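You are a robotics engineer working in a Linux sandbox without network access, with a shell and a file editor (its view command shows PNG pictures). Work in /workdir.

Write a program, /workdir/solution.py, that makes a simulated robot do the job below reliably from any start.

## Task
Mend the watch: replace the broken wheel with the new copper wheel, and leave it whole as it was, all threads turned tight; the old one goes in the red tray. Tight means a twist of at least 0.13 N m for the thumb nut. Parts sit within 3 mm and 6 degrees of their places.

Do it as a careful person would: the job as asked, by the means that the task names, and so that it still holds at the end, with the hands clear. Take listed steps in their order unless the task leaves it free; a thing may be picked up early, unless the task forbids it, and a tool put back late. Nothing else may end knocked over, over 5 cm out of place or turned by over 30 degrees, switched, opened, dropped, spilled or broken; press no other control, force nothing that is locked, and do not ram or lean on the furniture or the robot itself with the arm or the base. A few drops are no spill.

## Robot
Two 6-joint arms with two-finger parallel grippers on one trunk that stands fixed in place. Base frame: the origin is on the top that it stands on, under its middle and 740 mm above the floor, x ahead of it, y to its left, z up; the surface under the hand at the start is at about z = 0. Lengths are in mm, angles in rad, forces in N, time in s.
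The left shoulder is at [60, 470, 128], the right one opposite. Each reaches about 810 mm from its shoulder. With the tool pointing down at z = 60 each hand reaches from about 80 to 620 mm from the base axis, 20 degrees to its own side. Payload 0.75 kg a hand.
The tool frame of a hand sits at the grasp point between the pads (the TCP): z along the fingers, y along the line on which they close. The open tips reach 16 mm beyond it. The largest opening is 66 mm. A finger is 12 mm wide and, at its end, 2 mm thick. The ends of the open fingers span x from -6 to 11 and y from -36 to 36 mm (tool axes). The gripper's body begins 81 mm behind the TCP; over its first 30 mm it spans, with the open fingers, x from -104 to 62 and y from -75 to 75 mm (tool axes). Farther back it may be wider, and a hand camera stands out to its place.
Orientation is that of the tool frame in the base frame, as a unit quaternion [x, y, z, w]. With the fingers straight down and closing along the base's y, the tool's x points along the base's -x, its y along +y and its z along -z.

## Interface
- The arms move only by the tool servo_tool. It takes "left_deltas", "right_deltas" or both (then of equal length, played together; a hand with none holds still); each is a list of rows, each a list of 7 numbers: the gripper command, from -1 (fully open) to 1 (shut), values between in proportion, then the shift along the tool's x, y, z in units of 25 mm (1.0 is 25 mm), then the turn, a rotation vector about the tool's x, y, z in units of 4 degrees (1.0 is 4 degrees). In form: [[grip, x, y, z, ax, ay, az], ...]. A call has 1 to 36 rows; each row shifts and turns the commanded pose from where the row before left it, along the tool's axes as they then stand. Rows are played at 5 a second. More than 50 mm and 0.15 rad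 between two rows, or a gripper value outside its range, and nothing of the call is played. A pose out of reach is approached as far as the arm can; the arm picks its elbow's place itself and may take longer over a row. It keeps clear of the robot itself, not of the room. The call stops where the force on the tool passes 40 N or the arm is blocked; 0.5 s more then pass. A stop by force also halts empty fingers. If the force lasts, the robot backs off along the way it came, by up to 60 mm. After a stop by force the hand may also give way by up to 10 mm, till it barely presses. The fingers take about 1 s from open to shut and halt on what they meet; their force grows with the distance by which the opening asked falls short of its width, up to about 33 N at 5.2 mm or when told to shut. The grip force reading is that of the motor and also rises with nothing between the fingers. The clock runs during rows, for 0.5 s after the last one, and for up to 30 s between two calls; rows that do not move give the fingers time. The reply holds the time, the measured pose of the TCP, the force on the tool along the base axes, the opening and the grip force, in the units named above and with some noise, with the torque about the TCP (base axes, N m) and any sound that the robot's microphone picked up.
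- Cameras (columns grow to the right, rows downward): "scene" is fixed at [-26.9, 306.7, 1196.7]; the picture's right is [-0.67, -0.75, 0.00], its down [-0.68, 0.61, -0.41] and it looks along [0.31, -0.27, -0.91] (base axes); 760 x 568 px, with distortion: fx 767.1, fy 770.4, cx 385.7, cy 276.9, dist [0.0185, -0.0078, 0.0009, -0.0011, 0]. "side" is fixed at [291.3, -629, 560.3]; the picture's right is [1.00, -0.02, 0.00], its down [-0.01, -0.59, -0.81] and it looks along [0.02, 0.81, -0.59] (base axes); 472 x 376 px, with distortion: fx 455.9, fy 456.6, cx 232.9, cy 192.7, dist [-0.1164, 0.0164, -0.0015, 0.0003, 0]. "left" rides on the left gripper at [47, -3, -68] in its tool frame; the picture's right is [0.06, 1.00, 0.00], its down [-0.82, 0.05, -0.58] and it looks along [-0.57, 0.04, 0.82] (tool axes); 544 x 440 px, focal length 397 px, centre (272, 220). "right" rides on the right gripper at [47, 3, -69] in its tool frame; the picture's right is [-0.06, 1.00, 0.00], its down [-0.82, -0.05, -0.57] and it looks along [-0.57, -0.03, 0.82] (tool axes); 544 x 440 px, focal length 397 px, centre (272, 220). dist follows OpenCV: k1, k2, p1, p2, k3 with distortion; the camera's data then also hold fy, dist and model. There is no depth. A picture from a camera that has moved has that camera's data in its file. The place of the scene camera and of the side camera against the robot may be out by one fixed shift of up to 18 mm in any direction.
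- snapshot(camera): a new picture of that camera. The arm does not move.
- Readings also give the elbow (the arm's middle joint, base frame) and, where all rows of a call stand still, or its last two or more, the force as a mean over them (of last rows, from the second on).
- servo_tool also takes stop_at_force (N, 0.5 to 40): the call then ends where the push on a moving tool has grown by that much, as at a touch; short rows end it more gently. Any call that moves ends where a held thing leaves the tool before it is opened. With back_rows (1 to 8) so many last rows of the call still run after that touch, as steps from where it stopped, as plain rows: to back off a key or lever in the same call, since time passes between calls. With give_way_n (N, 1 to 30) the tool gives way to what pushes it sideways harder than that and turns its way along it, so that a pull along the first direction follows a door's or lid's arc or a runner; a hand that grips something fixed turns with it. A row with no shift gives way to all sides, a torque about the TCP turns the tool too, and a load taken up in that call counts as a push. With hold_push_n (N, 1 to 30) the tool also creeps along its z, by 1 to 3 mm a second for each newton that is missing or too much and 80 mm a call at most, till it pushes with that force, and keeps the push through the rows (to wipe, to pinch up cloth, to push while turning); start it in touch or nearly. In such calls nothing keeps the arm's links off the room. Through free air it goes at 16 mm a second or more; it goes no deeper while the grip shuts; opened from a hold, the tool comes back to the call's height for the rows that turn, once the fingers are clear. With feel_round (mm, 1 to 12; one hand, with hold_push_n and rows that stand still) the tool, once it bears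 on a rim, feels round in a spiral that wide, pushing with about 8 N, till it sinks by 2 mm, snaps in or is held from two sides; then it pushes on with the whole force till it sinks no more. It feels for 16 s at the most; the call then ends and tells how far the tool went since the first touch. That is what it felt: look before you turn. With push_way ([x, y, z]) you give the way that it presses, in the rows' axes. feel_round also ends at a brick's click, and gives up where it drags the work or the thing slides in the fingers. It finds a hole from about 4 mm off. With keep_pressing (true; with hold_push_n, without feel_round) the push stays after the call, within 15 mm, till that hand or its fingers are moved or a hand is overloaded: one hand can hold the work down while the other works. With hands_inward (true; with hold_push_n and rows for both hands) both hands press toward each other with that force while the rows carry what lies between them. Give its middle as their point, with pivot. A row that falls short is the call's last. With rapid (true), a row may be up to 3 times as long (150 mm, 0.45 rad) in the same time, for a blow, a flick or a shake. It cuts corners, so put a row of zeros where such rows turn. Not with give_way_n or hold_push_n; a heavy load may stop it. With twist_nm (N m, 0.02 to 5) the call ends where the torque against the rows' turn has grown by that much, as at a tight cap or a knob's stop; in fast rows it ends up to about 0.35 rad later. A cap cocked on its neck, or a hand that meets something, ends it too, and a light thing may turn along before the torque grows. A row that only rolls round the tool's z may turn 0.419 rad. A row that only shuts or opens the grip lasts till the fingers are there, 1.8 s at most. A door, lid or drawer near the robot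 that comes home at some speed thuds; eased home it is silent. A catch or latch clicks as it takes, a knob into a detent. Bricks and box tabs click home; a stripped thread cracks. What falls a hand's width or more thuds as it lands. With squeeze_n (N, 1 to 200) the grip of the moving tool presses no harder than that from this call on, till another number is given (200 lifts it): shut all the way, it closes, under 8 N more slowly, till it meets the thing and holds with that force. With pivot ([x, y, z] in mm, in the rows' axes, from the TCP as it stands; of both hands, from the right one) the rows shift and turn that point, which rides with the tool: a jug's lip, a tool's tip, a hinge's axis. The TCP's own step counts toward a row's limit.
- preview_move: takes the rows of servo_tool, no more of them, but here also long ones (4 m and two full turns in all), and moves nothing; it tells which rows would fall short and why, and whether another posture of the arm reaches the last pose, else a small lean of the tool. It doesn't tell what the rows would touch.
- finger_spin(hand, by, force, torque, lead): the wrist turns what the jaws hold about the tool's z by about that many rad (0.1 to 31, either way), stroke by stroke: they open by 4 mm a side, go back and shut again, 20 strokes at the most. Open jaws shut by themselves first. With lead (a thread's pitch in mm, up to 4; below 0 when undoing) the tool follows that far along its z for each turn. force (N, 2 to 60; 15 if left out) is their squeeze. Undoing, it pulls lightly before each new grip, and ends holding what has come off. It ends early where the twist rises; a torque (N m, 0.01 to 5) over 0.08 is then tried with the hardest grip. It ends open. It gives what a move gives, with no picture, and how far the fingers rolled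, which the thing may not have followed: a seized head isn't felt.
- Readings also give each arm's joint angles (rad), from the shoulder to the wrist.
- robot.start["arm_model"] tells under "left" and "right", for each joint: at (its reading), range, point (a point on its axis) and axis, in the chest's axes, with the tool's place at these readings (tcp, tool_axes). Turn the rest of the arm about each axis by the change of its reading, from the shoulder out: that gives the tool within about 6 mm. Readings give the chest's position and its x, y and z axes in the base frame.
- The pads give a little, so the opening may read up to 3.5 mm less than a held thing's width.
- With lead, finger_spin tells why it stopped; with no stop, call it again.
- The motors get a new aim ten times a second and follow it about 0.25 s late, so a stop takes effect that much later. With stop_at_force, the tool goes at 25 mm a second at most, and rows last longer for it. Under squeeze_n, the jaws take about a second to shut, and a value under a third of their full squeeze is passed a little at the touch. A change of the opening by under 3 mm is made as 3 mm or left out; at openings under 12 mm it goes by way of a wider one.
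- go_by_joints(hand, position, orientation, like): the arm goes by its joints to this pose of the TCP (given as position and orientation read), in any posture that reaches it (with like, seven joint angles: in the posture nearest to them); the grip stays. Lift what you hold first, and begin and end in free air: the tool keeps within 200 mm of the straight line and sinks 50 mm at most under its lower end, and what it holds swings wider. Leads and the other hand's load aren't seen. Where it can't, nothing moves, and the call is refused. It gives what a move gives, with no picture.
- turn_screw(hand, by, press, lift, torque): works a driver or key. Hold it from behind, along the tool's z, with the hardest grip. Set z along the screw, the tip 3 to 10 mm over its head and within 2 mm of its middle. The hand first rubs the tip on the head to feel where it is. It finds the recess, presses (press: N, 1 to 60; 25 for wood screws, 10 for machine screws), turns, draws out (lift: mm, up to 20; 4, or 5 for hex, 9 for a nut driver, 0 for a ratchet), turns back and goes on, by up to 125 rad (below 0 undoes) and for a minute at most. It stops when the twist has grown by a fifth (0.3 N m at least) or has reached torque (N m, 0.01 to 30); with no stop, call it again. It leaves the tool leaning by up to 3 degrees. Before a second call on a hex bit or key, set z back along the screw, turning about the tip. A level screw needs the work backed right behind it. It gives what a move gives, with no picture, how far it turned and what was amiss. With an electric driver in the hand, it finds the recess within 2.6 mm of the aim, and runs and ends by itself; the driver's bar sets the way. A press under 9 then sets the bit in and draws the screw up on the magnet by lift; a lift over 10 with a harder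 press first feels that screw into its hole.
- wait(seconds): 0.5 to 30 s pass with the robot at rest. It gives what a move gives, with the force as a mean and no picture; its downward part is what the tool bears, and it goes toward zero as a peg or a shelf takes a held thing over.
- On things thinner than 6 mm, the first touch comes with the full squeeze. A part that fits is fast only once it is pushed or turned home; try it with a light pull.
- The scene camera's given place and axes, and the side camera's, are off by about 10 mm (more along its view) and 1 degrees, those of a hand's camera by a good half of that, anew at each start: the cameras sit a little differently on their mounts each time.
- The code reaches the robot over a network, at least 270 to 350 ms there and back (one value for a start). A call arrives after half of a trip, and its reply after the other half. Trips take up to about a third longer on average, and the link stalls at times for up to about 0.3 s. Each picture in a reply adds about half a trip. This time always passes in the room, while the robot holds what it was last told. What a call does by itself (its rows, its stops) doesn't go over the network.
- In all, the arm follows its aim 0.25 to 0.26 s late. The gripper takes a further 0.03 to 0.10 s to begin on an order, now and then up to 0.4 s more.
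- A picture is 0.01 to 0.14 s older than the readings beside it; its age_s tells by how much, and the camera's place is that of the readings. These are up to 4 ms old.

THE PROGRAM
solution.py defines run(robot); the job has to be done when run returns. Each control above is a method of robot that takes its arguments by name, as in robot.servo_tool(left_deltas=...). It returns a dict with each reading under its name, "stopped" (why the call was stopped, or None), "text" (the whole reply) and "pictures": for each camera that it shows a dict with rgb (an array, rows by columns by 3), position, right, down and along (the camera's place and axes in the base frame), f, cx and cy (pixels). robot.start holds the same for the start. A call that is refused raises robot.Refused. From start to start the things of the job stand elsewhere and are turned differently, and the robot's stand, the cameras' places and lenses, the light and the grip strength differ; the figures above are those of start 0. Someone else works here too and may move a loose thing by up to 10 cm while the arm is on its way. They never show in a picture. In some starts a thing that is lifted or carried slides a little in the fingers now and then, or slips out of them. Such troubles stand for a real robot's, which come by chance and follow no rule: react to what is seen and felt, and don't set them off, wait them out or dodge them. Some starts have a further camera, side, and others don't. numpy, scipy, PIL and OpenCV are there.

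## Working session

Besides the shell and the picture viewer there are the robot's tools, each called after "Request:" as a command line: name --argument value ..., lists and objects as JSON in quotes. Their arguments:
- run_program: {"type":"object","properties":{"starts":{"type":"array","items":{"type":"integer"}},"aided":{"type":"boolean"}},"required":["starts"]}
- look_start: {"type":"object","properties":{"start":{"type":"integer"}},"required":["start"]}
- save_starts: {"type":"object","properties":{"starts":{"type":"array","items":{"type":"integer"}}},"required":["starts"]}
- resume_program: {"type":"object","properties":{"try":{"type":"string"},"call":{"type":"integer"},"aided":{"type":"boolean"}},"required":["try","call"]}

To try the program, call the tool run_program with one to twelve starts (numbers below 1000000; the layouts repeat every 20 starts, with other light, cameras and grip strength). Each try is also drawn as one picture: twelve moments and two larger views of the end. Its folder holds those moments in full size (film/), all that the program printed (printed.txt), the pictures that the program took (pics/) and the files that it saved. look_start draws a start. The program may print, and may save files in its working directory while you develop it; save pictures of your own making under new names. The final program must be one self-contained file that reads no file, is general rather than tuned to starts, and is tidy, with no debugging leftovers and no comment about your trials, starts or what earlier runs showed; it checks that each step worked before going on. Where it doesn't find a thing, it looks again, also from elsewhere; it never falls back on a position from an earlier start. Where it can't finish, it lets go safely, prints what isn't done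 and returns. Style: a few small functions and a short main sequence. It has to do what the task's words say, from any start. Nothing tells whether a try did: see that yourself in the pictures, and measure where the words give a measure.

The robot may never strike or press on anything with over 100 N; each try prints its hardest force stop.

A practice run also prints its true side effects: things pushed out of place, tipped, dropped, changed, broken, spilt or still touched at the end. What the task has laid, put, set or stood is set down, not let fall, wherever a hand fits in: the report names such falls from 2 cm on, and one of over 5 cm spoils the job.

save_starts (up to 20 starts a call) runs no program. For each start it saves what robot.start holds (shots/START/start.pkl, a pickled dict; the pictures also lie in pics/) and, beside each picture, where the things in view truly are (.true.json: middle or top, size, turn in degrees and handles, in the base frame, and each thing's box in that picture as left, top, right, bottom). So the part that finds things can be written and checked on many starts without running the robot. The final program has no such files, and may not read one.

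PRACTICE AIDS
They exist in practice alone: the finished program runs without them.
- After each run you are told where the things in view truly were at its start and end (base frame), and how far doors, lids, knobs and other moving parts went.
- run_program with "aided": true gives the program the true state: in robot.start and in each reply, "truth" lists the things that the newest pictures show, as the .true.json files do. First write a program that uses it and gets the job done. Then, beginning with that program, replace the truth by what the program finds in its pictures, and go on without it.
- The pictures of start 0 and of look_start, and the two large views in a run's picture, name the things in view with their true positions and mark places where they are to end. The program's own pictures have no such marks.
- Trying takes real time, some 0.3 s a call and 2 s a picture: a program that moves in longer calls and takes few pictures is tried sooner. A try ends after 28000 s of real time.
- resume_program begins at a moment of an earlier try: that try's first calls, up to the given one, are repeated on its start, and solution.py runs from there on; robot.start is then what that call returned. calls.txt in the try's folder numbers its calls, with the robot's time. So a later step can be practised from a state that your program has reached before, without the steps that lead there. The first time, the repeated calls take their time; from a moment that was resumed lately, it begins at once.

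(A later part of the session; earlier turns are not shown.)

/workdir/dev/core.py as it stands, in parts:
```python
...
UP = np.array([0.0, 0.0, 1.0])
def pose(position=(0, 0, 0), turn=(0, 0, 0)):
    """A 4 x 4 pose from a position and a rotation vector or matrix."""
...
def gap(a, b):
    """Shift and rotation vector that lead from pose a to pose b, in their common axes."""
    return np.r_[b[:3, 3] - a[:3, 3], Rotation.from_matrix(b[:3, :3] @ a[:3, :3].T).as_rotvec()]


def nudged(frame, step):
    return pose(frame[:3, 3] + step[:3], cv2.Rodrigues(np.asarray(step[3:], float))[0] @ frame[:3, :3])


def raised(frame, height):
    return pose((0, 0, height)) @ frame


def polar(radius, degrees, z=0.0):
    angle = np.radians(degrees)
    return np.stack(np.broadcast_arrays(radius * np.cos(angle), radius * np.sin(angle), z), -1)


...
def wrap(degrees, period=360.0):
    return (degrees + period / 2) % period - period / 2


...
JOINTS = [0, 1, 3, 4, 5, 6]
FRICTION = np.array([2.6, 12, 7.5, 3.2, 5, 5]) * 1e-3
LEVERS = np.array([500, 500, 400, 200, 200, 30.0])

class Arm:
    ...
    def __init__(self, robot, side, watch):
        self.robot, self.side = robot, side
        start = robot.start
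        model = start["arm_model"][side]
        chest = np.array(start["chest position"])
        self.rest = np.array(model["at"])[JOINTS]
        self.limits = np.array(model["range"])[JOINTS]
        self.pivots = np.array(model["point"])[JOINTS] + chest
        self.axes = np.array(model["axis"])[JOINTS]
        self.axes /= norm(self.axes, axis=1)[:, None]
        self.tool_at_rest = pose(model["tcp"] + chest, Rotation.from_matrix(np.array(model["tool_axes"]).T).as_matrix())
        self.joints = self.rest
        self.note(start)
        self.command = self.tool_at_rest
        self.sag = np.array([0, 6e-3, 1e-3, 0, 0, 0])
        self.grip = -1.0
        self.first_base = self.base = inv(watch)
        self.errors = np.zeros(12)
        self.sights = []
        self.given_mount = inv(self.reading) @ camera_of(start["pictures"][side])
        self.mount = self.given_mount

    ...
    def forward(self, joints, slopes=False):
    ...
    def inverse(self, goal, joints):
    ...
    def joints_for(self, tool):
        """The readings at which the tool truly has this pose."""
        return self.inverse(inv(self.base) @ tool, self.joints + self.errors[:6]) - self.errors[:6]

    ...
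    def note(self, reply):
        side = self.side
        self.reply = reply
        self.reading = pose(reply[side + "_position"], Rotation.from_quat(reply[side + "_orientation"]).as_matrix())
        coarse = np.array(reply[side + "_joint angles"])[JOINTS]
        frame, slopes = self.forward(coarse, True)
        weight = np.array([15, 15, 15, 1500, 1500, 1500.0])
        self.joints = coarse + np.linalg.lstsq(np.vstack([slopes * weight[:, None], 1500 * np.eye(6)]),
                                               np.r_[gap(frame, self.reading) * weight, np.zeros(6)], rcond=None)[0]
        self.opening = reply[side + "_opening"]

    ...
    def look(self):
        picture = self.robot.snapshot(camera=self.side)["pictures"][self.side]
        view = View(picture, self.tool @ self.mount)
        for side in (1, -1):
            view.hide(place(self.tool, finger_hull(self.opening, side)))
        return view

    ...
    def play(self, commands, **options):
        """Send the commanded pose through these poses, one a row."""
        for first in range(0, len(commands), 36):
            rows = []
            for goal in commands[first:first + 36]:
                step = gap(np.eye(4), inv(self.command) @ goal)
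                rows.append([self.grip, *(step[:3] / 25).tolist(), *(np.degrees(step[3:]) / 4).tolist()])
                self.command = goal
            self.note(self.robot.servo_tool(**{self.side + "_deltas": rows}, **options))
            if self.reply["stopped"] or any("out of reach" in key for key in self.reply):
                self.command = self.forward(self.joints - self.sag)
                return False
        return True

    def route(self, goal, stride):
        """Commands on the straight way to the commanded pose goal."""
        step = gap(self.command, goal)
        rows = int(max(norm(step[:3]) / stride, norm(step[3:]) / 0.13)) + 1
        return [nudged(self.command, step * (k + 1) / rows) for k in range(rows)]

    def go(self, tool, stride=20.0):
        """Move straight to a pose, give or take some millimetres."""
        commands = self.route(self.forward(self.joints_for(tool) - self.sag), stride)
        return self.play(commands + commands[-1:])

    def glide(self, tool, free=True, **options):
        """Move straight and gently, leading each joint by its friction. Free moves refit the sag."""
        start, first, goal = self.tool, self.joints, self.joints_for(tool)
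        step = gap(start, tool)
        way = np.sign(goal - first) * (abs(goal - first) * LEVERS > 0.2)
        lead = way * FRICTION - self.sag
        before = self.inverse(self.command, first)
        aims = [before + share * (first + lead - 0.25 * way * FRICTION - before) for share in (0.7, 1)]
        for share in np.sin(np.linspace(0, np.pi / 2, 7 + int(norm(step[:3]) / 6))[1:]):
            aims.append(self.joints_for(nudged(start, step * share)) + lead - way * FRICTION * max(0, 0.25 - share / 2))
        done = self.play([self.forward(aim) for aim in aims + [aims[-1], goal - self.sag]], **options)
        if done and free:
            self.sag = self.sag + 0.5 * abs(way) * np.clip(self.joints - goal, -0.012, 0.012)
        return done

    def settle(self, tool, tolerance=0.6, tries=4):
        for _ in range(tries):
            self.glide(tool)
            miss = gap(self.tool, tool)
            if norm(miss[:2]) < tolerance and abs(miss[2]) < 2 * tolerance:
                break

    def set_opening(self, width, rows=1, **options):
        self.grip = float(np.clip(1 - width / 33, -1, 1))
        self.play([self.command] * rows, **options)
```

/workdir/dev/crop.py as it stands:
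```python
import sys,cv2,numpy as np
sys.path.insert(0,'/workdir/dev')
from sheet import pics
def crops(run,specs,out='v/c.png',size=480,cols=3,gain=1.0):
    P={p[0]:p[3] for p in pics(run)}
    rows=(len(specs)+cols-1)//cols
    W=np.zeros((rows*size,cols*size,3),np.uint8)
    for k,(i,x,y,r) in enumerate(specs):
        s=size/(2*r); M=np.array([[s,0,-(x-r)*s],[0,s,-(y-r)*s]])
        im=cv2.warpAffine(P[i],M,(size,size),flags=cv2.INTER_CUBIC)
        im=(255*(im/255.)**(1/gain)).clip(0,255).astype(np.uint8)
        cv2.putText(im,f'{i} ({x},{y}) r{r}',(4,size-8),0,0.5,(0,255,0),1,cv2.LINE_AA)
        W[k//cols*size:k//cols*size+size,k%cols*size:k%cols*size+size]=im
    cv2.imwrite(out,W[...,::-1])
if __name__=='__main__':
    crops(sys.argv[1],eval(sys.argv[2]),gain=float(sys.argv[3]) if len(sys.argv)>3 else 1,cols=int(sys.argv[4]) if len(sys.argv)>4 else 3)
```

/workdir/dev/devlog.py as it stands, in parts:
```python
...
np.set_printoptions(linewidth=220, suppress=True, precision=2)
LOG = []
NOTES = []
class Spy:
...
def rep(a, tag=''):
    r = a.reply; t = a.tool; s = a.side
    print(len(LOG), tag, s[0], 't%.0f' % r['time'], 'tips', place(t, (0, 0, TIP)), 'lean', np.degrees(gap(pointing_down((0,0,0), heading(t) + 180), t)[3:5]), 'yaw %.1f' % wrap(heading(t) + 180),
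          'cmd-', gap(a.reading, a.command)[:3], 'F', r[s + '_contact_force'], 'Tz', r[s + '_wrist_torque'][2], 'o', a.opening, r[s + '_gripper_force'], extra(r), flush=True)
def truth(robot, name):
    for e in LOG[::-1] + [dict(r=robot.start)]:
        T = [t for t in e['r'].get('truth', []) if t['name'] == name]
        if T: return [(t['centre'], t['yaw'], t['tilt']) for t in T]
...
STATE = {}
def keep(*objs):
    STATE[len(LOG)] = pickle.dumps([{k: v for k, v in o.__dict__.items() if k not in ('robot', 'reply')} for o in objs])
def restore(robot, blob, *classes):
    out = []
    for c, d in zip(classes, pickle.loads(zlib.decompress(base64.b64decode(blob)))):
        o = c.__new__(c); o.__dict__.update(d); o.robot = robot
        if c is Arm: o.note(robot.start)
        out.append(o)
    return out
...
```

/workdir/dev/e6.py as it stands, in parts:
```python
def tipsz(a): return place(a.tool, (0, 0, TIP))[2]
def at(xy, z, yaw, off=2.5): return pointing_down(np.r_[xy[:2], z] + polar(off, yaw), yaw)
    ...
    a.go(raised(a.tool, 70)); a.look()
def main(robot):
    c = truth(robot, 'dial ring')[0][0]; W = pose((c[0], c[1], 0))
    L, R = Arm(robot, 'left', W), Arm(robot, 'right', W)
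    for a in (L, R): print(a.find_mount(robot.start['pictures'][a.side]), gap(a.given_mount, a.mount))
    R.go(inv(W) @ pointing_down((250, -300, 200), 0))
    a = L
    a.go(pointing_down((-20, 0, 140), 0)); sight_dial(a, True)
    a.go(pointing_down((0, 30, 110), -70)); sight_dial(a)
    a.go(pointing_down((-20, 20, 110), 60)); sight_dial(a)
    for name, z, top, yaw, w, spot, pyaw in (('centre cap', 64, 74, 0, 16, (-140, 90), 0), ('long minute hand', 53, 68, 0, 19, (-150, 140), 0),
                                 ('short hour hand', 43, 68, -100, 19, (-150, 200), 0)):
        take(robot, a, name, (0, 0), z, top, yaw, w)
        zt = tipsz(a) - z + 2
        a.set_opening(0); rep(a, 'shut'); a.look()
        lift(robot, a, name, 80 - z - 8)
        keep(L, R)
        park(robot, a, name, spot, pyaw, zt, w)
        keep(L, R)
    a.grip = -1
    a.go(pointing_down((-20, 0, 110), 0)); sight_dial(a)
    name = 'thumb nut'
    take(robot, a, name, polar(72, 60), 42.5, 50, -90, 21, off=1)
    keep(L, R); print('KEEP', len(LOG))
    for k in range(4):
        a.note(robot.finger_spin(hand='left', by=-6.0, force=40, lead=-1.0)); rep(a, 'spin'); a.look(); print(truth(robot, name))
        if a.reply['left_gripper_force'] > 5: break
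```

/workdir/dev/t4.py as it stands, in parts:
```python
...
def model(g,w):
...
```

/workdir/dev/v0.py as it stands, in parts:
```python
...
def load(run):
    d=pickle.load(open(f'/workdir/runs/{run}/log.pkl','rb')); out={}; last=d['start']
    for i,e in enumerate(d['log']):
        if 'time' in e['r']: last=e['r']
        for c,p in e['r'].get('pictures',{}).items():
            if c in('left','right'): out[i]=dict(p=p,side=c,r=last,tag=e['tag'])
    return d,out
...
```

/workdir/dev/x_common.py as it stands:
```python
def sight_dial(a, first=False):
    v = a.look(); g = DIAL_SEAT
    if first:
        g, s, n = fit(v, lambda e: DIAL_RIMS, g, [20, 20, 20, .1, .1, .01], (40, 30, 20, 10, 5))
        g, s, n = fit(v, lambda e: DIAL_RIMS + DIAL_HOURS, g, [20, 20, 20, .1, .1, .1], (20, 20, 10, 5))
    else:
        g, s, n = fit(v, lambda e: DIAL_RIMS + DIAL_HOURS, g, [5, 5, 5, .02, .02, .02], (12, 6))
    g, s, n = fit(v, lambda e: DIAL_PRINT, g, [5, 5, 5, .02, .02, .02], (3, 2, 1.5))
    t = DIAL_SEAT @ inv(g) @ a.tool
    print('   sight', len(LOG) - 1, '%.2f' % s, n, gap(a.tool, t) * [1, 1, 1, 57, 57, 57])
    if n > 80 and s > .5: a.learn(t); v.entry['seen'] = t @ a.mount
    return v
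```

Request:
run_program --starts '[0]' --aided true

```text
start 0: the program ran to its end; ended at 240 s after 94 calls; force stops 0; side effects: watch nut is still touched; picture: runs/009_start0/film.png
truly, at the start (base frame, mm): brass centre wheel middle [318.0, 60.0, 27.0], turned -90.0 degrees; copper wheel middle [145.0, -134.0, 9.0], turned -156.0 degrees; small steel wheel middle [298.0, 25.0, 21.0], turned 71.0 degrees; dial ring middle [318.0, 60.0, 36.0], turned -90.0 degrees; short hour hand middle [309.0, 44.0, 46.0], turned 150.0 degrees; long minute hand middle [343.0, 60.0, 56.0], turned -90.0 degrees; thumb nut middle [354.0, -2.0, 45.0], turned -90.0 degrees; thumb nut middle [354.0, 122.0, 45.0], turned -90.0 degrees; thumb nut middle [246.0, 60.0, 45.0], turned -90.0 degrees; centre cap middle [318.0, 60.0, 68.0], turned -90.0 degrees; broken wheel middle [307.0, 103.0, 21.0], turned -66.0 degrees; watch scrap top [321.0, -151.0, 4.0], turned 2.0 degrees; watch case middle [358.0, 60.0, 38.0], turned -90.0 degrees; red tray middle [321.0, -151.0, 10.0], turned 2.0 degrees; leaflet middle [621.0, 91.0, 133.0], turned -87.0 degrees; green plug middle [407.0, 518.0, 6.0], turned -90.0 degrees
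truly, at the end (base frame, mm): brass centre wheel middle [318.0, 61.0, 27.0], turned -90.0 degrees; copper wheel middle [145.0, -134.0, 9.0], turned -156.0 degrees; small steel wheel middle [298.0, 26.0, 21.0], turned 71.0 degrees; dial ring middle [318.0, 61.0, 36.0], turned -90.0 degrees; short hour hand middle [188.0, 253.0, 5.0], turned -111.0 degrees; long minute hand middle [195.0, 201.0, 5.0], turned -90.0 degrees; thumb nut middle [354.0, -2.0, 45.0], turned -90.0 degrees; thumb nut middle [354.0, 123.0, 45.0], turned 103.0 degrees; thumb nut middle [246.0, 61.0, 45.0], turned -90.0 degrees; centre cap middle [180.0, 150.0, 6.0], turned -90.0 degrees; broken wheel middle [306.0, 103.0, 21.0], turned -66.0 degrees; watch scrap top [321.0, -151.0, 4.0], turned 2.0 degrees; watch case middle [358.0, 61.0, 38.0], turned -90.0 degrees; leaflet middle [621.0, 91.0, 133.0], turned -87.0 degrees; red tray middle [321.0, -151.0, 10.0], turned 2.0 degrees; green plug middle [407.0, 518.0, 6.0], turned -90.0 degrees
  141.21    1.6 ] lean [-0.35 -0.11] yaw 0.2 cmd- [-0.38 -1.35 -4.12] F [-3.7, 6.4, 8.8] Tz -0.02 o 18.0 33.0 
[([195.0, 202.0, 5.0], -90.0, 0)]
52 open l t107 tips [-146.22  140.69   -0.01] lean [-0.37 -0.32] yaw 0.1 cmd- [-1.68 -0.75 -2.52] F [-1.5, 2.6, 1.4] Tz -0.02 o 33.0 0.1 
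[([195.0, 201.0, 5.0], -90.0, 0)]
   sight 57 0.93 207 [-0.2  -0.    0.06  0.11  0.12 -0.05]
62 over l t130 tips [-0.57 -3.19 69.22] lean [0.01 0.01] yaw -100.5 cmd- [-0.05  1.32  4.33] F [3.1, -4.9, -0.5] Tz 0.02 o 33.0 0.0 
64 at l t136 tips [-1.36 -1.55 42.13] lean [0.08 0.12] yaw -100.1 cmd- [ 0.84 -0.16  3.08] F [-2.9, 3.4, -1.8] Tz 0.02 o 33.0 0.0 
65 shut l t138 tips [-0.71 -1.32 42.61] lean [0.08 0.03] yaw -100.1 cmd- [ 0.24 -0.46  2.58] F [0.3, -0.1, -0.3] Tz 0.01 o 16.9 32.8 
67 lift l t141 tips [-0.63 -1.19 49.21] lean [0.29 0.13] yaw -100.5 cmd- [0.24 0.15 4.02] F [-0.8, 0.7, -1.9] Tz 0.0 o 16.9 32.9 
[([308.0, 44.0, 53.0], 149.0, 0)]
69 lift l t146 tips [-0.63 -1.37 76.82] lean [0.64 0.3 ] yaw -100.7 cmd- [0.23 0.61 3.99] F [0.7, -1.8, -1.1] Tz 0.03 o 16.9 32.8 
   sight 69 0.92 176 [ 0.43 -0.37  0.22  0.02 -0.04  0.13]
[([308.0, 44.0, 81.0], 149.0, 1)]
74 overpark l t153 tips [-143.57  198.04   25.41] lean [-0.89 -0.55] yaw -0.4 cmd- [-4.02  1.9  -4.5 ] F [-0.2, -1.0, 4.3] Tz 0.01 o 16.9 32.8 
75 near l t157 tips [-145.44  201.29    7.58] lean [-0.36 -0.37] yaw 0.1 cmd- [-2.17 -1.24 -1.55] F [-0.3, 0.2, -1.3] Tz 0.08 o 16.9 33.2 
76 down l t160 tips [-146.75  199.63    1.11] lean [-0.44 -0.39] yaw 0.0 cmd- [-1.8  -0.29 -4.11] F [-3.2, 5.4, 9.9] Tz 0.09 o 16.9 33.4 
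[([188.0, 253.0, 5.0], -111.0, 0)]
78 open l t162 tips [-147.07  198.92    0.16] lean [-0.45 -0.18] yaw 0.0 cmd- [-1.5   0.41 -3.11] F [-2.2, 2.7, 2.6] Tz -0.01 o 32.9 0.1 
[([188.0, 253.0, 5.0], -111.0, 0)]
   sight 83 0.95 353 [ 0.65  0.48 -0.23 -0.07 -0.06 -0.01]
   sight 85 0.91 257 [-0.09 -0.86  0.39  0.02  0.1  -0.06]
90 over l t189 tips [36.07 61.95 52.45] lean [0.06 0.01] yaw -90.3 cmd- [-0.24 -0.   -0.64] F [-3.2, 3.7, -1.1] Tz -0.02 o 34.9 0.0 
92 at l t195 tips [37.62 59.21 43.8 ] lean [-0.3  -0.21] yaw -90.3 cmd- [-1.4   1.99 -1.81] F [2.4, -2.9, 0.1] Tz -0.01 o 34.9 0.1 
KEEP 92
93 spin l t239 tips [35.12 64.12 45.85] lean [-0.25  0.83] yaw 127.6 cmd- [ 0.8  -3.11 -3.71] F [0.2, -0.2, 0.1] Tz -0.01 o 19.7 33.0 fingers rolled: -3.386 | strokes: 6 | stopped: the arm has no room for the strokes
[([354.0, -2.0, 45.0], -90.0, 0), ([354.0, 123.0, 45.0], 103.0, 0), ([246.0, 61.0, 45.0], -90.0, 0)]
```

```bash
cd /workdir; cut -c1-200 runs/009_start0/printed.txt | head -32; python3 dev/sheet.py runs/009_start0; python3 dev/sheet.py runs/009_start0 11:56 4 0.7
```

```text
True [-0.55 -0.18 -3.33 -0.01 -0.   -0.  ]
True [-1.28  0.15  8.33  0.   -0.   -0.  ]
   sight 2 0.95 388 [-3.72  0.31  1.33 -2.19  3.06  2.93]
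   sight 4 0.90 334 [ 0.37 -0.93  0.21 -0.02 -0.04  0.02]
   sight 6 0.94 235 [0.02 0.02 0.14 0.18 0.01 0.01]
   sight 8 0.97 212 [-0.29  0.21 -0.48 -0.22  0.   -0.02]
13 over l t32 tips [ 3.34 -0.44 78.99] lean [ 0.03 -0.17] yaw -0.0 cmd- [-1.44  0.48  3.36] F [5.0, -8.6, 0.9] Tz 0.02 o 30.0 0.0 
15 at l t38 tips [ 2.95 -0.04 66.24] lean [ 0.15 -0.08] yaw -0.0 cmd- [-0.97 -0.43  1.66] F [-0.8, 1.9, -0.9] Tz 0.01 o 30.0 0.0 
16 shut l t39 tips [ 3.14  0.06 66.23] lean [ 0.15 -0.09] yaw -0.0 cmd- [-1.17 -0.53  1.66] F [-1.9, 1.7, 0.3] Tz 0.02 o 14.8 33.1 
18 lift l t43 tips [ 2.92  0.95 73.02] lean [ 0.32 -0.11] yaw 0.0 cmd- [-0.47 -1.16  3.99] F [-0.8, 1.9, -2.7] Tz -0.02 o 14.8 33.6 heard: pop
[([318.0, 61.0, 75.0], -90.0, 0)]
20 lift l t46 tips [ 3.45  0.23 79.02] lean [ 0.37 -0.1 ] yaw 0.0 cmd- [-1.23  0.53  4.78] F [5.5, -10.1, 0.7] Tz 0.03 o 14.8 32.5 
   sight 20 0.97 175 [-0.29 -0.06  0.41 -0.03 -0.08 -0.06]
[([318.0, 60.0, 81.0], -90.0, 0)]
25 overpark l t53 tips [-136.64   87.76   25.69] lean [-0.95 -0.65] yaw 0.1 cmd- [-1.21  1.92 -3.92] F [-0.1, -2.0, 3.1] Tz 0.06 o 14.8 32.8 
26 near l t57 tips [-137.17   90.3     8.8 ] lean [-0.29 -0.41] yaw 0.2 cmd- [-0.77 -0.51  1.25] F [0.8, -1.5, -1.3] Tz 0.08 o 14.8 32.9 
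27 down l t60 tips [-135.98   90.22    4.99] lean [-0.26 -0.18] yaw 0.1 cmd- [-2.13 -0.65 -3.14] F [-0.1, 1.8, 9.5] Tz 0.06 o 14.8 33.0 
[([180.0, 150.0, 6.0], -90.0, 0)]
29 open l t62 tips [-135.53   88.25    4.95] lean [-0.74 -0.4 ] yaw 0.2 cmd- [-2.43  1.25 -3.14] F [0.9, 0.3, 3.1] Tz 0.0 o 29.8 0.0 
[([180.0, 150.0, 6.0], -90.0, 0)]
   sight 34 0.98 221 [ 0.21  0.07 -0.26  0.03  0.06  0.01]
36 over l t75 tips [ 2.02  0.18 71.64] lean [0.14 0.08] yaw 0.0 cmd- [-0.3  -0.66  1.23] F [-3.9, 6.9, -2.0] Tz -0.06 o 32.8 0.1 
38 at l t82 tips [ 2.25 -0.72 52.14] lean [-0.1   0.06] yaw -0.3 cmd- [-0.3   0.33  1.97] F [2.9, -4.4, 0.2] Tz -0.01 o 32.8 0.1 
39 shut l t83 tips [ 2.58 -0.36 52.1 ] lean [-0.07 -0.  ] yaw -0.3 cmd- [-0.6  -0.07  1.97] F [2.8, -4.4, 1.0] Tz 0.0 o 18.0 33.2 
41 lift l t87 tips [ 2.82 -0.51 57.7 ] lean [0.19 0.13] yaw -0.3 cmd- [-0.84  0.21  3.89] F [5.9, -10.0, 0.3] Tz 0.0 o 18.0 32.6 
[([343.0, 59.0, 62.0], -90.0, 0)]
43 lift l t91 tips [ 2.98 -0.96 74.03] lean [0.48 0.28] yaw -0.4 cmd- [-0.73  0.45  4.17] F [5.3, -8.2, 0.6] Tz -0.01 o 18.0 32.8 
   sight 43 0.96 167 [-0.13  0.53  0.3  -0.1  -0.07  0.03]
[([344.0, 59.0, 78.0], -90.0, 0)]
48 overpark l t98 tips [-147.42  138.69   27.98] lean [-0.86 -0.61] yaw -0.1 cmd- [-0.66  1.39 -7.34] F [-0.1, -2.0, 3.4] Tz 0.05 o 18.0 33.3 
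49 near l t102 tips [-147.78  140.55    5.87] lean [-0.22 -0.29] yaw -0.0 cmd- [-0.25 -0.28 -0.05] F [1.1, -1.8, -0.8] Tz 0.03 o 18.0 33.1 
50 down l t105 tips [-147.55  141.21    1.6 ] lean [-0.35 -0.11] yaw 0.2 cmd- [-0.38 -1.35 -4.12] F [-3.7, 6.4, 8.8] Tz -0.02 o 18.0 33.0 
2: 4: 6: 8:centre cap 16:centre cap 18:centre cap 20:centre cap 24:centre cap 27:centre cap 30:centre cap 32:centre cap 34:long minute hand 39:long minute hand 41:long minute hand 43:long minute hand 47:long minute hand 50:long minute hand 53:long minute hand 55:long minute hand 57:short hour hand 65:short hour hand 67:short hour hand 69:short hour hand 73:short hour hand 76:short hour hand 79:short hour hand 81:short hour hand 83:short hour hand 85:thumb nut 93:thumb nut
```

View /workdir/v/s.png

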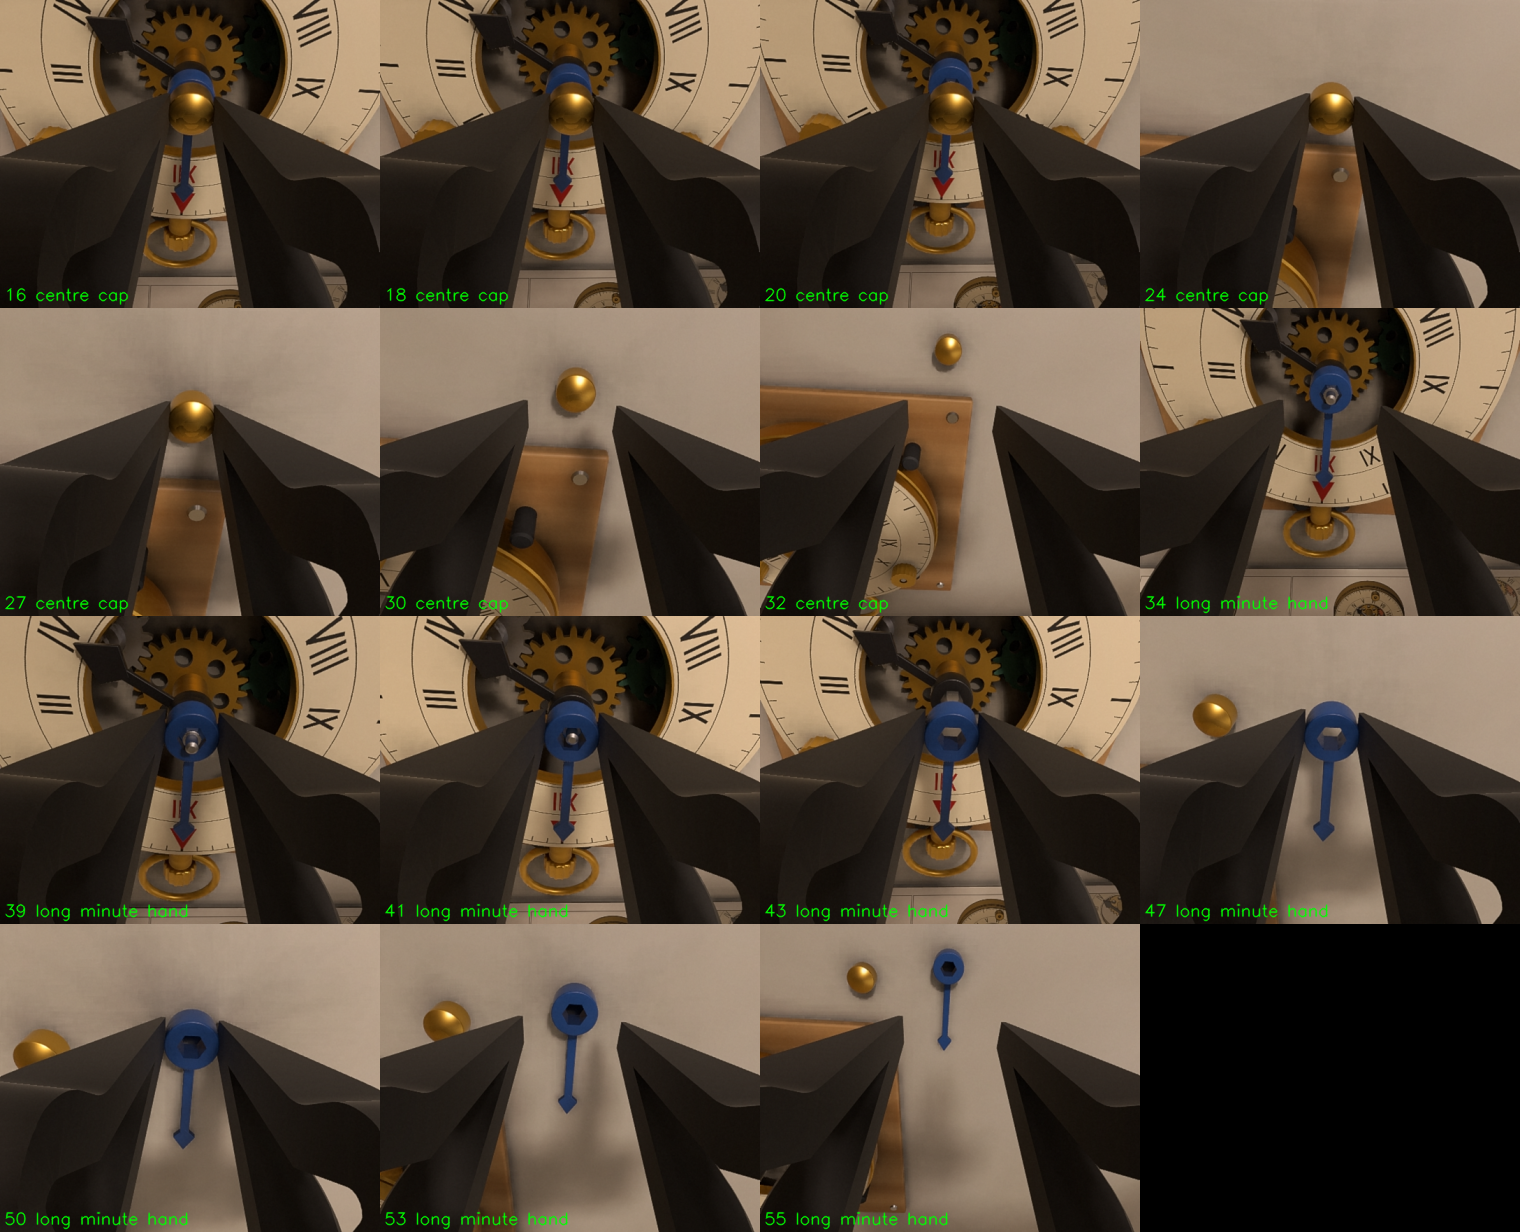

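```bash
cd /workdir; python3 - <<'EOF'
import pickle,numpy as np
d=pickle.load(open('runs/009_start0/log.pkl','rb'))
for i in (91,92): print(d['log'][i]['r']['text']);print()
print(d['log'][-1]['r']['truth'][5])
EOF
tail -5 runs/009_start0/calls.txt | cut -c1-200; python3 dev/crop.py runs/009_start0 "[(34,272,110,60),(69,272,130,70),(83,272,80,80),(85,272,120,90),(93,272,150,90),(79,272,130,130)]" 1.5
```

```text
time: 195.2
left_position: [358.3, 119.5, 58.8]
left_orientation: [0.733, 0.679, 0.03, 0.003]
left_contact_force: [2.4, -2.9, 0.1]
left_wrist_torque: [-0.02, -0.11, -0.01]
left_opening: 34.9
left_gripper_force: 0.1
left_joint angles: [0.892, 0.445, 0.0, 1.52, -0.066, 1.178, -0.73]
left_elbow: [174.9, 328.0, 373.1]
right_position: [247.5, -299.0, 217.4]
right_orientation: [0.003, 1.0, 0.007, 0.004]
right_contact_force: [-0.7, 0.5, 0.1]
right_wrist_torque: [0.01, 0.01, -0.02]
right_opening: 66.0
right_gripper_force: 0.0
right_joint angles: [0.735, -0.356, 0.0, 1.969, 0.005, 1.515, 0.738]
right_elbow: [24.0, -502.8, 429.9]
left joints allow a turn about the tool's z of: [2.269, -3.665]
chest position: [0.1, 0.2, 127.9]
chest axes: [[1.0, 0.0, 0.0], [0.0, 1.0, 0.0], [0.0, 0.0, 1.0]]

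time: 239.2
left_position: [356.1, 124.6, 60.7]
left_orientation: [0.881, -0.473, 0.004, -0.024]
left_contact_force: [0.2, -0.2, 0.1]
left_wrist_torque: [0.19, -0.27, -0.01]
left_opening: 19.7
left_gripper_force: 33.0
left_joint angles: [0.883, 0.433, 0.0, 1.531, -0.051, 1.189, 3.058]
left_elbow: [174.1, 330.9, 375.0]
right_position: [247.5, -299.0, 217.4]
right_orientation: [0.003, 1.0, 0.007, 0.004]
right_contact_force: [-0.2, -0.5, 0.0]
right_wrist_torque: [0.02, 0.04, -0.02]
right_opening: 66.0
right_gripper_force: 0.0
right_joint angles: [0.735, -0.356, 0.0, 1.969, 0.005, 1.515, 0.738]
right_elbow: [24.0, -502.8, 429.9]
chest position: [0.1, 0.2, 127.9]
chest axes: [[1.0, 0.0, 0.0], [0.0, 1.0, 0.0], [0.0, 0.0, 1.0]]
fingers rolled: -3.386
strokes: 6
stopped: the arm has no room for the strokes

{'name': 'long minute hand', 'centre': [195.0, 201.0, 5.0], 'size': [19.0, 68.0, 10.0], 'yaw': -90.0, 'tilt': 0, 'foot_top_z': [0.0, 10.0]}
90 189.2 s servo_tool
91 192.3 s servo_tool
92 195.2 s servo_tool
93 239.2 s finger_spin
94 239.5 s snapshot
```

View /workdir/v/c.png

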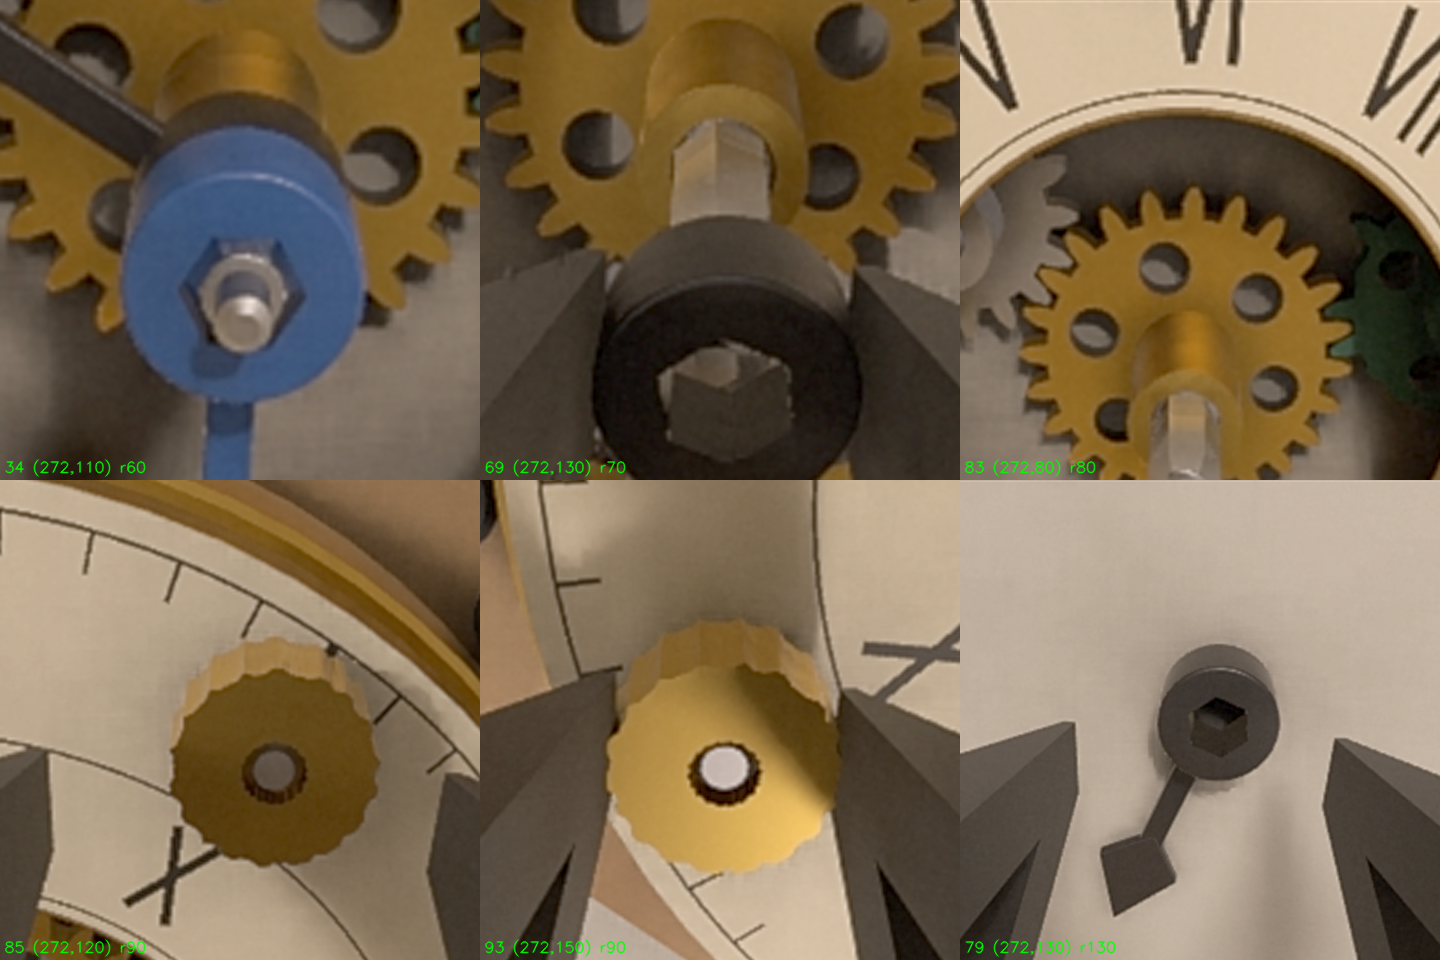

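```bash
cd /workdir; python3 - <<'EOF'
s=open('dev/core.py').read()
s=s.replace('''rows.append([self.grip, *(step[:3] / 25).tolist(), *(np.degrees(step[3:]) / 4).tolist()])''',
'''rows.append(np.r_[self.grip, step[:3] / 25, np.degrees(step[3:]) / 4].round(7).tolist())''')
a=s.index('    def route(self'); b=s.index('    def glide')
s=s[:a]+'''    def go(self, tool, stride=20.0):
        """Move straight to a pose, give or take some millimetres, rolling the way the wrist allows."""
        first, last = self.inverse(self.command, self.joints), self.joints_for(tool) - self.sag
        last[5] = np.clip(wrap(last[5], 2 * np.pi), -ROLL, ROLL)
        start, step = self.command, gap(self.command, self.forward(np.r_[last[:5], first[5] + last[0] - first[0]]))
        rows = int(max(norm(step[:3]) / stride, (norm(step[3:]) + abs(last[5] - first[5] - last[0] + first[0])) / 0.13)) + 1
        commands, joints = [], first
        for share in np.linspace(0, 1, rows + 1)[1:]:
            joints = self.inverse(nudged(start, step * share), joints)
            roll = share * (last[5] - first[5] - last[0] + first[0])
            commands.append(self.forward(joints + [0, 0, 0, 0, 0, roll]))
        return self.play(commands + commands[-1:])

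    def roll(self, to, stride=0.41, rise=0.0, **options):
        """Roll the wrist joint alone to this angle. Rising angles undo a nut."""
        turn = to - self.inverse(self.command, self.joints)[5]
        shares = np.linspace(0, 1, int(abs(turn) / stride) + 2)[1:]
        return self.play([self.command @ pose(turn=-UP * turn * share) for share in shares], **options)

'''+s[b:]
s=s.replace('LEVERS = ','ROLL = 2.95\nLEVERS = ')
open('dev/core.py','w').write(s)
EOF
python3 - <<'EOF'
import pickle
d=pickle.load(open('/workdir/shots/0/start.pkl','rb')); print(d['arm_model']['right'])
EOF
cat > dev/mk.py <<'EOF'
import sys,pickle,zlib,base64
exp=sys.argv[1]
src=''.join(open('/workdir/dev/'+f).read()+'\n' for f in ['core.py','devlog.py','x_common.py',exp+'.py'])
if len(sys.argv)>2:
    d=pickle.load(open('/workdir/runs/'+sys.argv[2]+'/log.pkl','rb'))
    k=int(sys.argv[3]); print('kept at',list(d['state']))
    src+='BLOB=%r\nCALL0=%d\n'%(base64.b64encode(zlib.compress(d['state'][k])).decode(),k)
open('/workdir/solution.py','w').write(src)
compile(src,'s','exec')
EOF
python3 - <<'EOF'
s=open('/workdir/dev/devlog.py').read()
s=s.replace("LOG = []","LOG = []\nCALL0 = 0")
s=s.replace("STATE[len(LOG)]","STATE[CALL0 + len(LOG)]").replace("print(len(LOG), tag","print(CALL0 + len(LOG), tag")
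open('/workdir/dev/devlog.py','w').write(s)
s=open('/workdir/dev/e6.py').read()
open('/workdir/dev/x_common.py','a').write(s[:s.index('def main')])
EOF
cat > dev/e7.py <<'EOF'
def nut(robot): return [t for t in truth(robot, 'thumb nut') if t[0][1] > 100]
def main(robot):
    L, R = restore(robot, BLOB, Arm, Arm); a = L
    P = polar(72, 60)
    a.settle(at(P, 42.5, -90, .5)); rep(a); a.look()
    for k in range(12):
        a.roll(-2.9); rep(a, 'back')
        a.set_opening(0); z0 = tipsz(a)
        a.roll(2.9); rep(a, 'undo'); print(nut(robot))
        c = a.command; z1 = tipsz(a)
        a.play([raised(c, h) for h in (3, 6, 8, 8)]); rep(a, 'pull'); print(nut(robot))
        if tipsz(a) - z1 > 2.5: break
        a.play([raised(c, 1)] * 2)
        a.set_opening(33)
    keep(L, R)
    a.glide(raised(a.tool, 6), free=False); rep(a, 'lift'); a.look(); print(nut(robot))
    a.glide(raised(a.tool, 10), free=False); rep(a, 'lift'); a.look(); print(nut(robot))
    keep(L, R); print(list(STATE))
EOF
python3 dev/mk.py e7 009_start0 92
```

```text
{'at': [1.06622, 0.38153, 0.0, 0.91368, 0.00262, 1.86296, 1.06029], 'range': [[-3.05433, 3.05433], [-1.81514, 1.22173], [0.0, 0.0], [0.03491, 3.10669], [-3.05433, 3.05433], [-1.8326, 2.19911], [-3.05433, 3.05433]], 'point': [[60.0, -470.0, -48.0], [60.0, -470.0, 0.0], [60.0, -470.0, 0.0], [140.7, -323.8, 256.3], [233.8, -155.4, 310.7], [280.3, -71.1, 337.9], [279.2, -72.5, 233.2]], 'axis': [[0.0, 0.0, 1.0], [-0.8754, 0.4835, 0.0], [0.0, 0.0, 0.0], [-0.8754, 0.4835, 0.0], [0.4652, 0.8423, 0.2721], [-0.8757, 0.4828, 0.0026], [-0.0103, -0.0132, -0.9999]], 'slides': [False, False, False, False, False, False, False], 'tcp': [278.3, -73.8, 138.2], 'tool_axes': [[-0.9999, -0.0059, 0.0096], [-0.006, 0.9999, -0.0132], [-0.0095, -0.0132, -0.9999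]]}
kept at [21, 33, 44, 56, 70, 82, 92]
```

```bash
cd /workdir; python3 - <<'EOF'
s=open('dev/core.py').read()
s=s.replace('''        self.rest = np.array(model["at"])[JOINTS]
        self.limits = np.array(model["range"])[JOINTS]
''','''        self.signs = np.ones(6) if side == "left" else np.array([-1, 1, 1, -1, 1, -1])
        self.rest = np.array(model["at"])[JOINTS] * self.signs
''')
s=s.replace('''        self.axes = np.array(model["axis"])[JOINTS]
''','''        self.axes = np.array(model["axis"])[JOINTS] * self.signs[:, None]
''')
s=s.replace('''"_joint angles"])[JOINTS]
        frame''','''"_joint angles"])[JOINTS] * self.signs
        frame''')
open('dev/core.py','w').write(s)
s=open('dev/devlog.py').read()
s=s.replace("        if c is Arm: o.note","        if c is Arm and 'signs' not in d: o.signs = np.ones(6)\n        if c is Arm: o.note")
open('dev/devlog.py','w').write(s)
EOF
python3 dev/mk.py e7 009_start0 92
```

```text
kept at [21, 33, 44, 56, 70, 82, 92]
```

Request:
resume_program --try "009_start0" --call 92 --aided true

```text
start 0: the program ran to its end; ended at 375 s after 81 calls; force stops 0; side effects: none; picture: runs/010_start0/film.png
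truly, at the start (base frame, mm): brass centre wheel middle [318.0, 60.0, 27.0], turned -90.0 degrees; copper wheel middle [145.0, -134.0, 9.0], turned -156.0 degrees; small steel wheel middle [298.0, 25.0, 21.0], turned 71.0 degrees; dial ring middle [318.0, 60.0, 36.0], turned -90.0 degrees; short hour hand middle [309.0, 44.0, 46.0], turned 150.0 degrees; long minute hand middle [343.0, 60.0, 56.0], turned -90.0 degrees; thumb nut middle [354.0, -2.0, 45.0], turned -90.0 degrees; thumb nut middle [354.0, 122.0, 45.0], turned -90.0 degrees; thumb nut middle [246.0, 60.0, 45.0], turned -90.0 degrees; centre cap middle [318.0, 60.0, 68.0], turned -90.0 degrees; broken wheel middle [307.0, 103.0, 21.0], turned -66.0 degrees; watch scrap top [321.0, -151.0, 4.0], turned 2.0 degrees; watch case middle [358.0, 60.0, 38.0], turned -90.0 degrees; red tray middle [321.0, -151.0, 10.0], turned 2.0 degrees; leaflet middle [621.0, 91.0, 133.0], turned -87.0 degrees; green plug middle [407.0, 518.0, 6.0], turned -90.0 degrees
truly, at the end (base frame, mm): brass centre wheel middle [317.0, 61.0, 27.0], turned -90.0 degrees; copper wheel middle [145.0, -134.0, 9.0], turned -156.0 degrees; small steel wheel middle [297.0, 26.0, 21.0], turned 71.0 degrees; dial ring middle [317.0, 61.0, 36.0], turned -90.0 degrees; short hour hand middle [188.0, 253.0, 5.0], turned -111.0 degrees; long minute hand middle [195.0, 201.0, 5.0], turned -90.0 degrees; thumb nut middle [354.0, -2.0, 45.0], turned -90.0 degrees; thumb nut middle [354.0, 123.0, 51.0], turned -76.0 degrees; thumb nut middle [245.0, 60.0, 45.0], turned -90.0 degrees; centre cap middle [180.0, 150.0, 6.0], turned -90.0 degrees; broken wheel middle [306.0, 103.0, 21.0], turned -66.0 degrees; watch scrap top [321.0, -151.0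, 4.0], turned 2.0 degrees; watch case middle [357.0, 61.0, 38.0], turned -90.0 degrees; leaflet middle [621.0, 91.0, 133.0], turned -87.0 degrees; red tray middle [321.0, -151.0, 10.0], turned 2.0 degrees; green plug middle [407.0, 518.0, 6.0], turned -90.0 degrees
ll l t310 tips [34.82 62.12 52.76] lean [0.22 0.25] yaw 117.1 cmd- [0.44 0.17 4.53] F [1.0, -0.3, -4.5] Tz -0.03 o 19.6 32.3 
[([352.0, 123.0, 52.0], 51.0, 0)]
146 back l t317 tips [35.87 61.18 51.59] lean [-0.18 -0.06] yaw 145.5 cmd- [-0.46  1.07 -1.27] F [2.8, -2.8, 0.3] Tz 0.0 o 32.6 0.0 
148 undo l t322 tips [35.62 61.52 52.35] lean [-0.04 -0.03] yaw 116.9 cmd- [-0.26  0.77 -2.07] F [1.7, -1.7, 1.4] Tz 0.04 o 19.5 33.6 
[([352.0, 123.0, 51.0], 22.0, 0)]
149 pull l t324 tips [34.78 62.46 54.23] lean [0.34 0.31] yaw 117.1 cmd- [ 0.44 -0.13  4.03] F [-1.2, 0.6, -2.8] Tz -0.03 o 19.4 32.9 
[([352.0, 124.0, 53.0], 22.0, 0)]
152 back l t330 tips [35.71 62.08 51.97] lean [-0.02  0.03] yaw 145.8 cmd- [-0.36  0.17 -0.67] F [3.0, -6.2, 0.4] Tz 0.0 o 33.4 0.0 
154 undo l t335 tips [35.72 62.17 52.38] lean [-0.04  0.08] yaw 117.2 cmd- [-0.36  0.07 -1.07] F [3.8, -5.2, 0.9] Tz 0.02 o 19.3 33.1 
[([353.0, 123.0, 51.0], -11.0, 0)]
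155 pull l t337 tips [34.79 62.87 54.15] lean [0.33 0.25] yaw 117.5 cmd- [ 0.44 -0.53  5.13] F [3.2, -3.2, -3.5] Tz -0.01 o 19.3 32.9 
[([352.0, 124.0, 53.0], -10.0, 0)]
158 back l t343 tips [35.4  61.88 53.27] lean [-0.06  0.05] yaw 145.5 cmd- [-0.06  0.37 -0.97] F [4.1, -4.9, 0.2] Tz 0.03 o 33.4 0.1 
160 undo l t349 tips [35.83 61.94 52.97] lean [-0.13 -0.04] yaw 117.3 cmd- [-0.46  0.27 -0.67] F [4.0, -5.2, 0.9] Tz 0.03 o 19.4 32.9 
[([353.0, 123.0, 51.0], -43.0, 0)]
161 pull l t350 tips [35.5  62.38 53.3 ] lean [-0.07  0.06] yaw 117.5 cmd- [-0.16 -0.13  7.03] F [3.9, -5.2, -6.1] Tz -0.02 o 19.4 32.7 
[([353.0, 123.0, 51.0], -43.0, 0)]
164 back l t357 tips [35.45 62.73 54.24] lean [0.05 0.08] yaw 145.5 cmd- [-0.16 -0.43 -0.97] F [0.7, -1.5, 0.2] Tz 0.04 o 33.4 0.0 
166 undo l t362 tips [35.42 62.29 54.25] lean [ 0.01 -0.06] yaw 117.5 cmd- [-0.06 -0.03 -0.97] F [1.8, -0.5, 0.3] Tz 0.06 o 19.2 32.8 
[([353.0, 123.0, 51.0], -78.0, 0)]
167 pull l t364 tips [32.74 63.27 55.72] lean [0.73 0.42] yaw 117.5 cmd- [ 0.11  0.11 -0.06] F [-2.3, 2.9, 0.0] Tz -0.02 o 0.0 23.6 stopped in row 4 (left hand): the held thing left the tool; the commanded pose is now the measured one
[([354.0, 123.0, 51.0], -76.0, 0)]
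170 lift l t370 tips [34.89 59.52 61.09] lean [-0.34  0.19] yaw 117.6 cmd- [-0.2   0.8   0.94] F [5.6, -6.5, 1.3] Tz 0.0 o 33.0 0.1 
[([354.0, 123.0, 51.0], -76.0, 0)]
172 lift l t374 tips [35.   59.52 68.95] lean [-0.14  0.48] yaw 117.3 cmd- [-0.07  0.13  2.11] F [1.9, -2.8, -0.8] Tz 0.0 o 33.0 0.0 
[([354.0, 123.0, 51.0], -76.0, 0)]
[169, 173]
```

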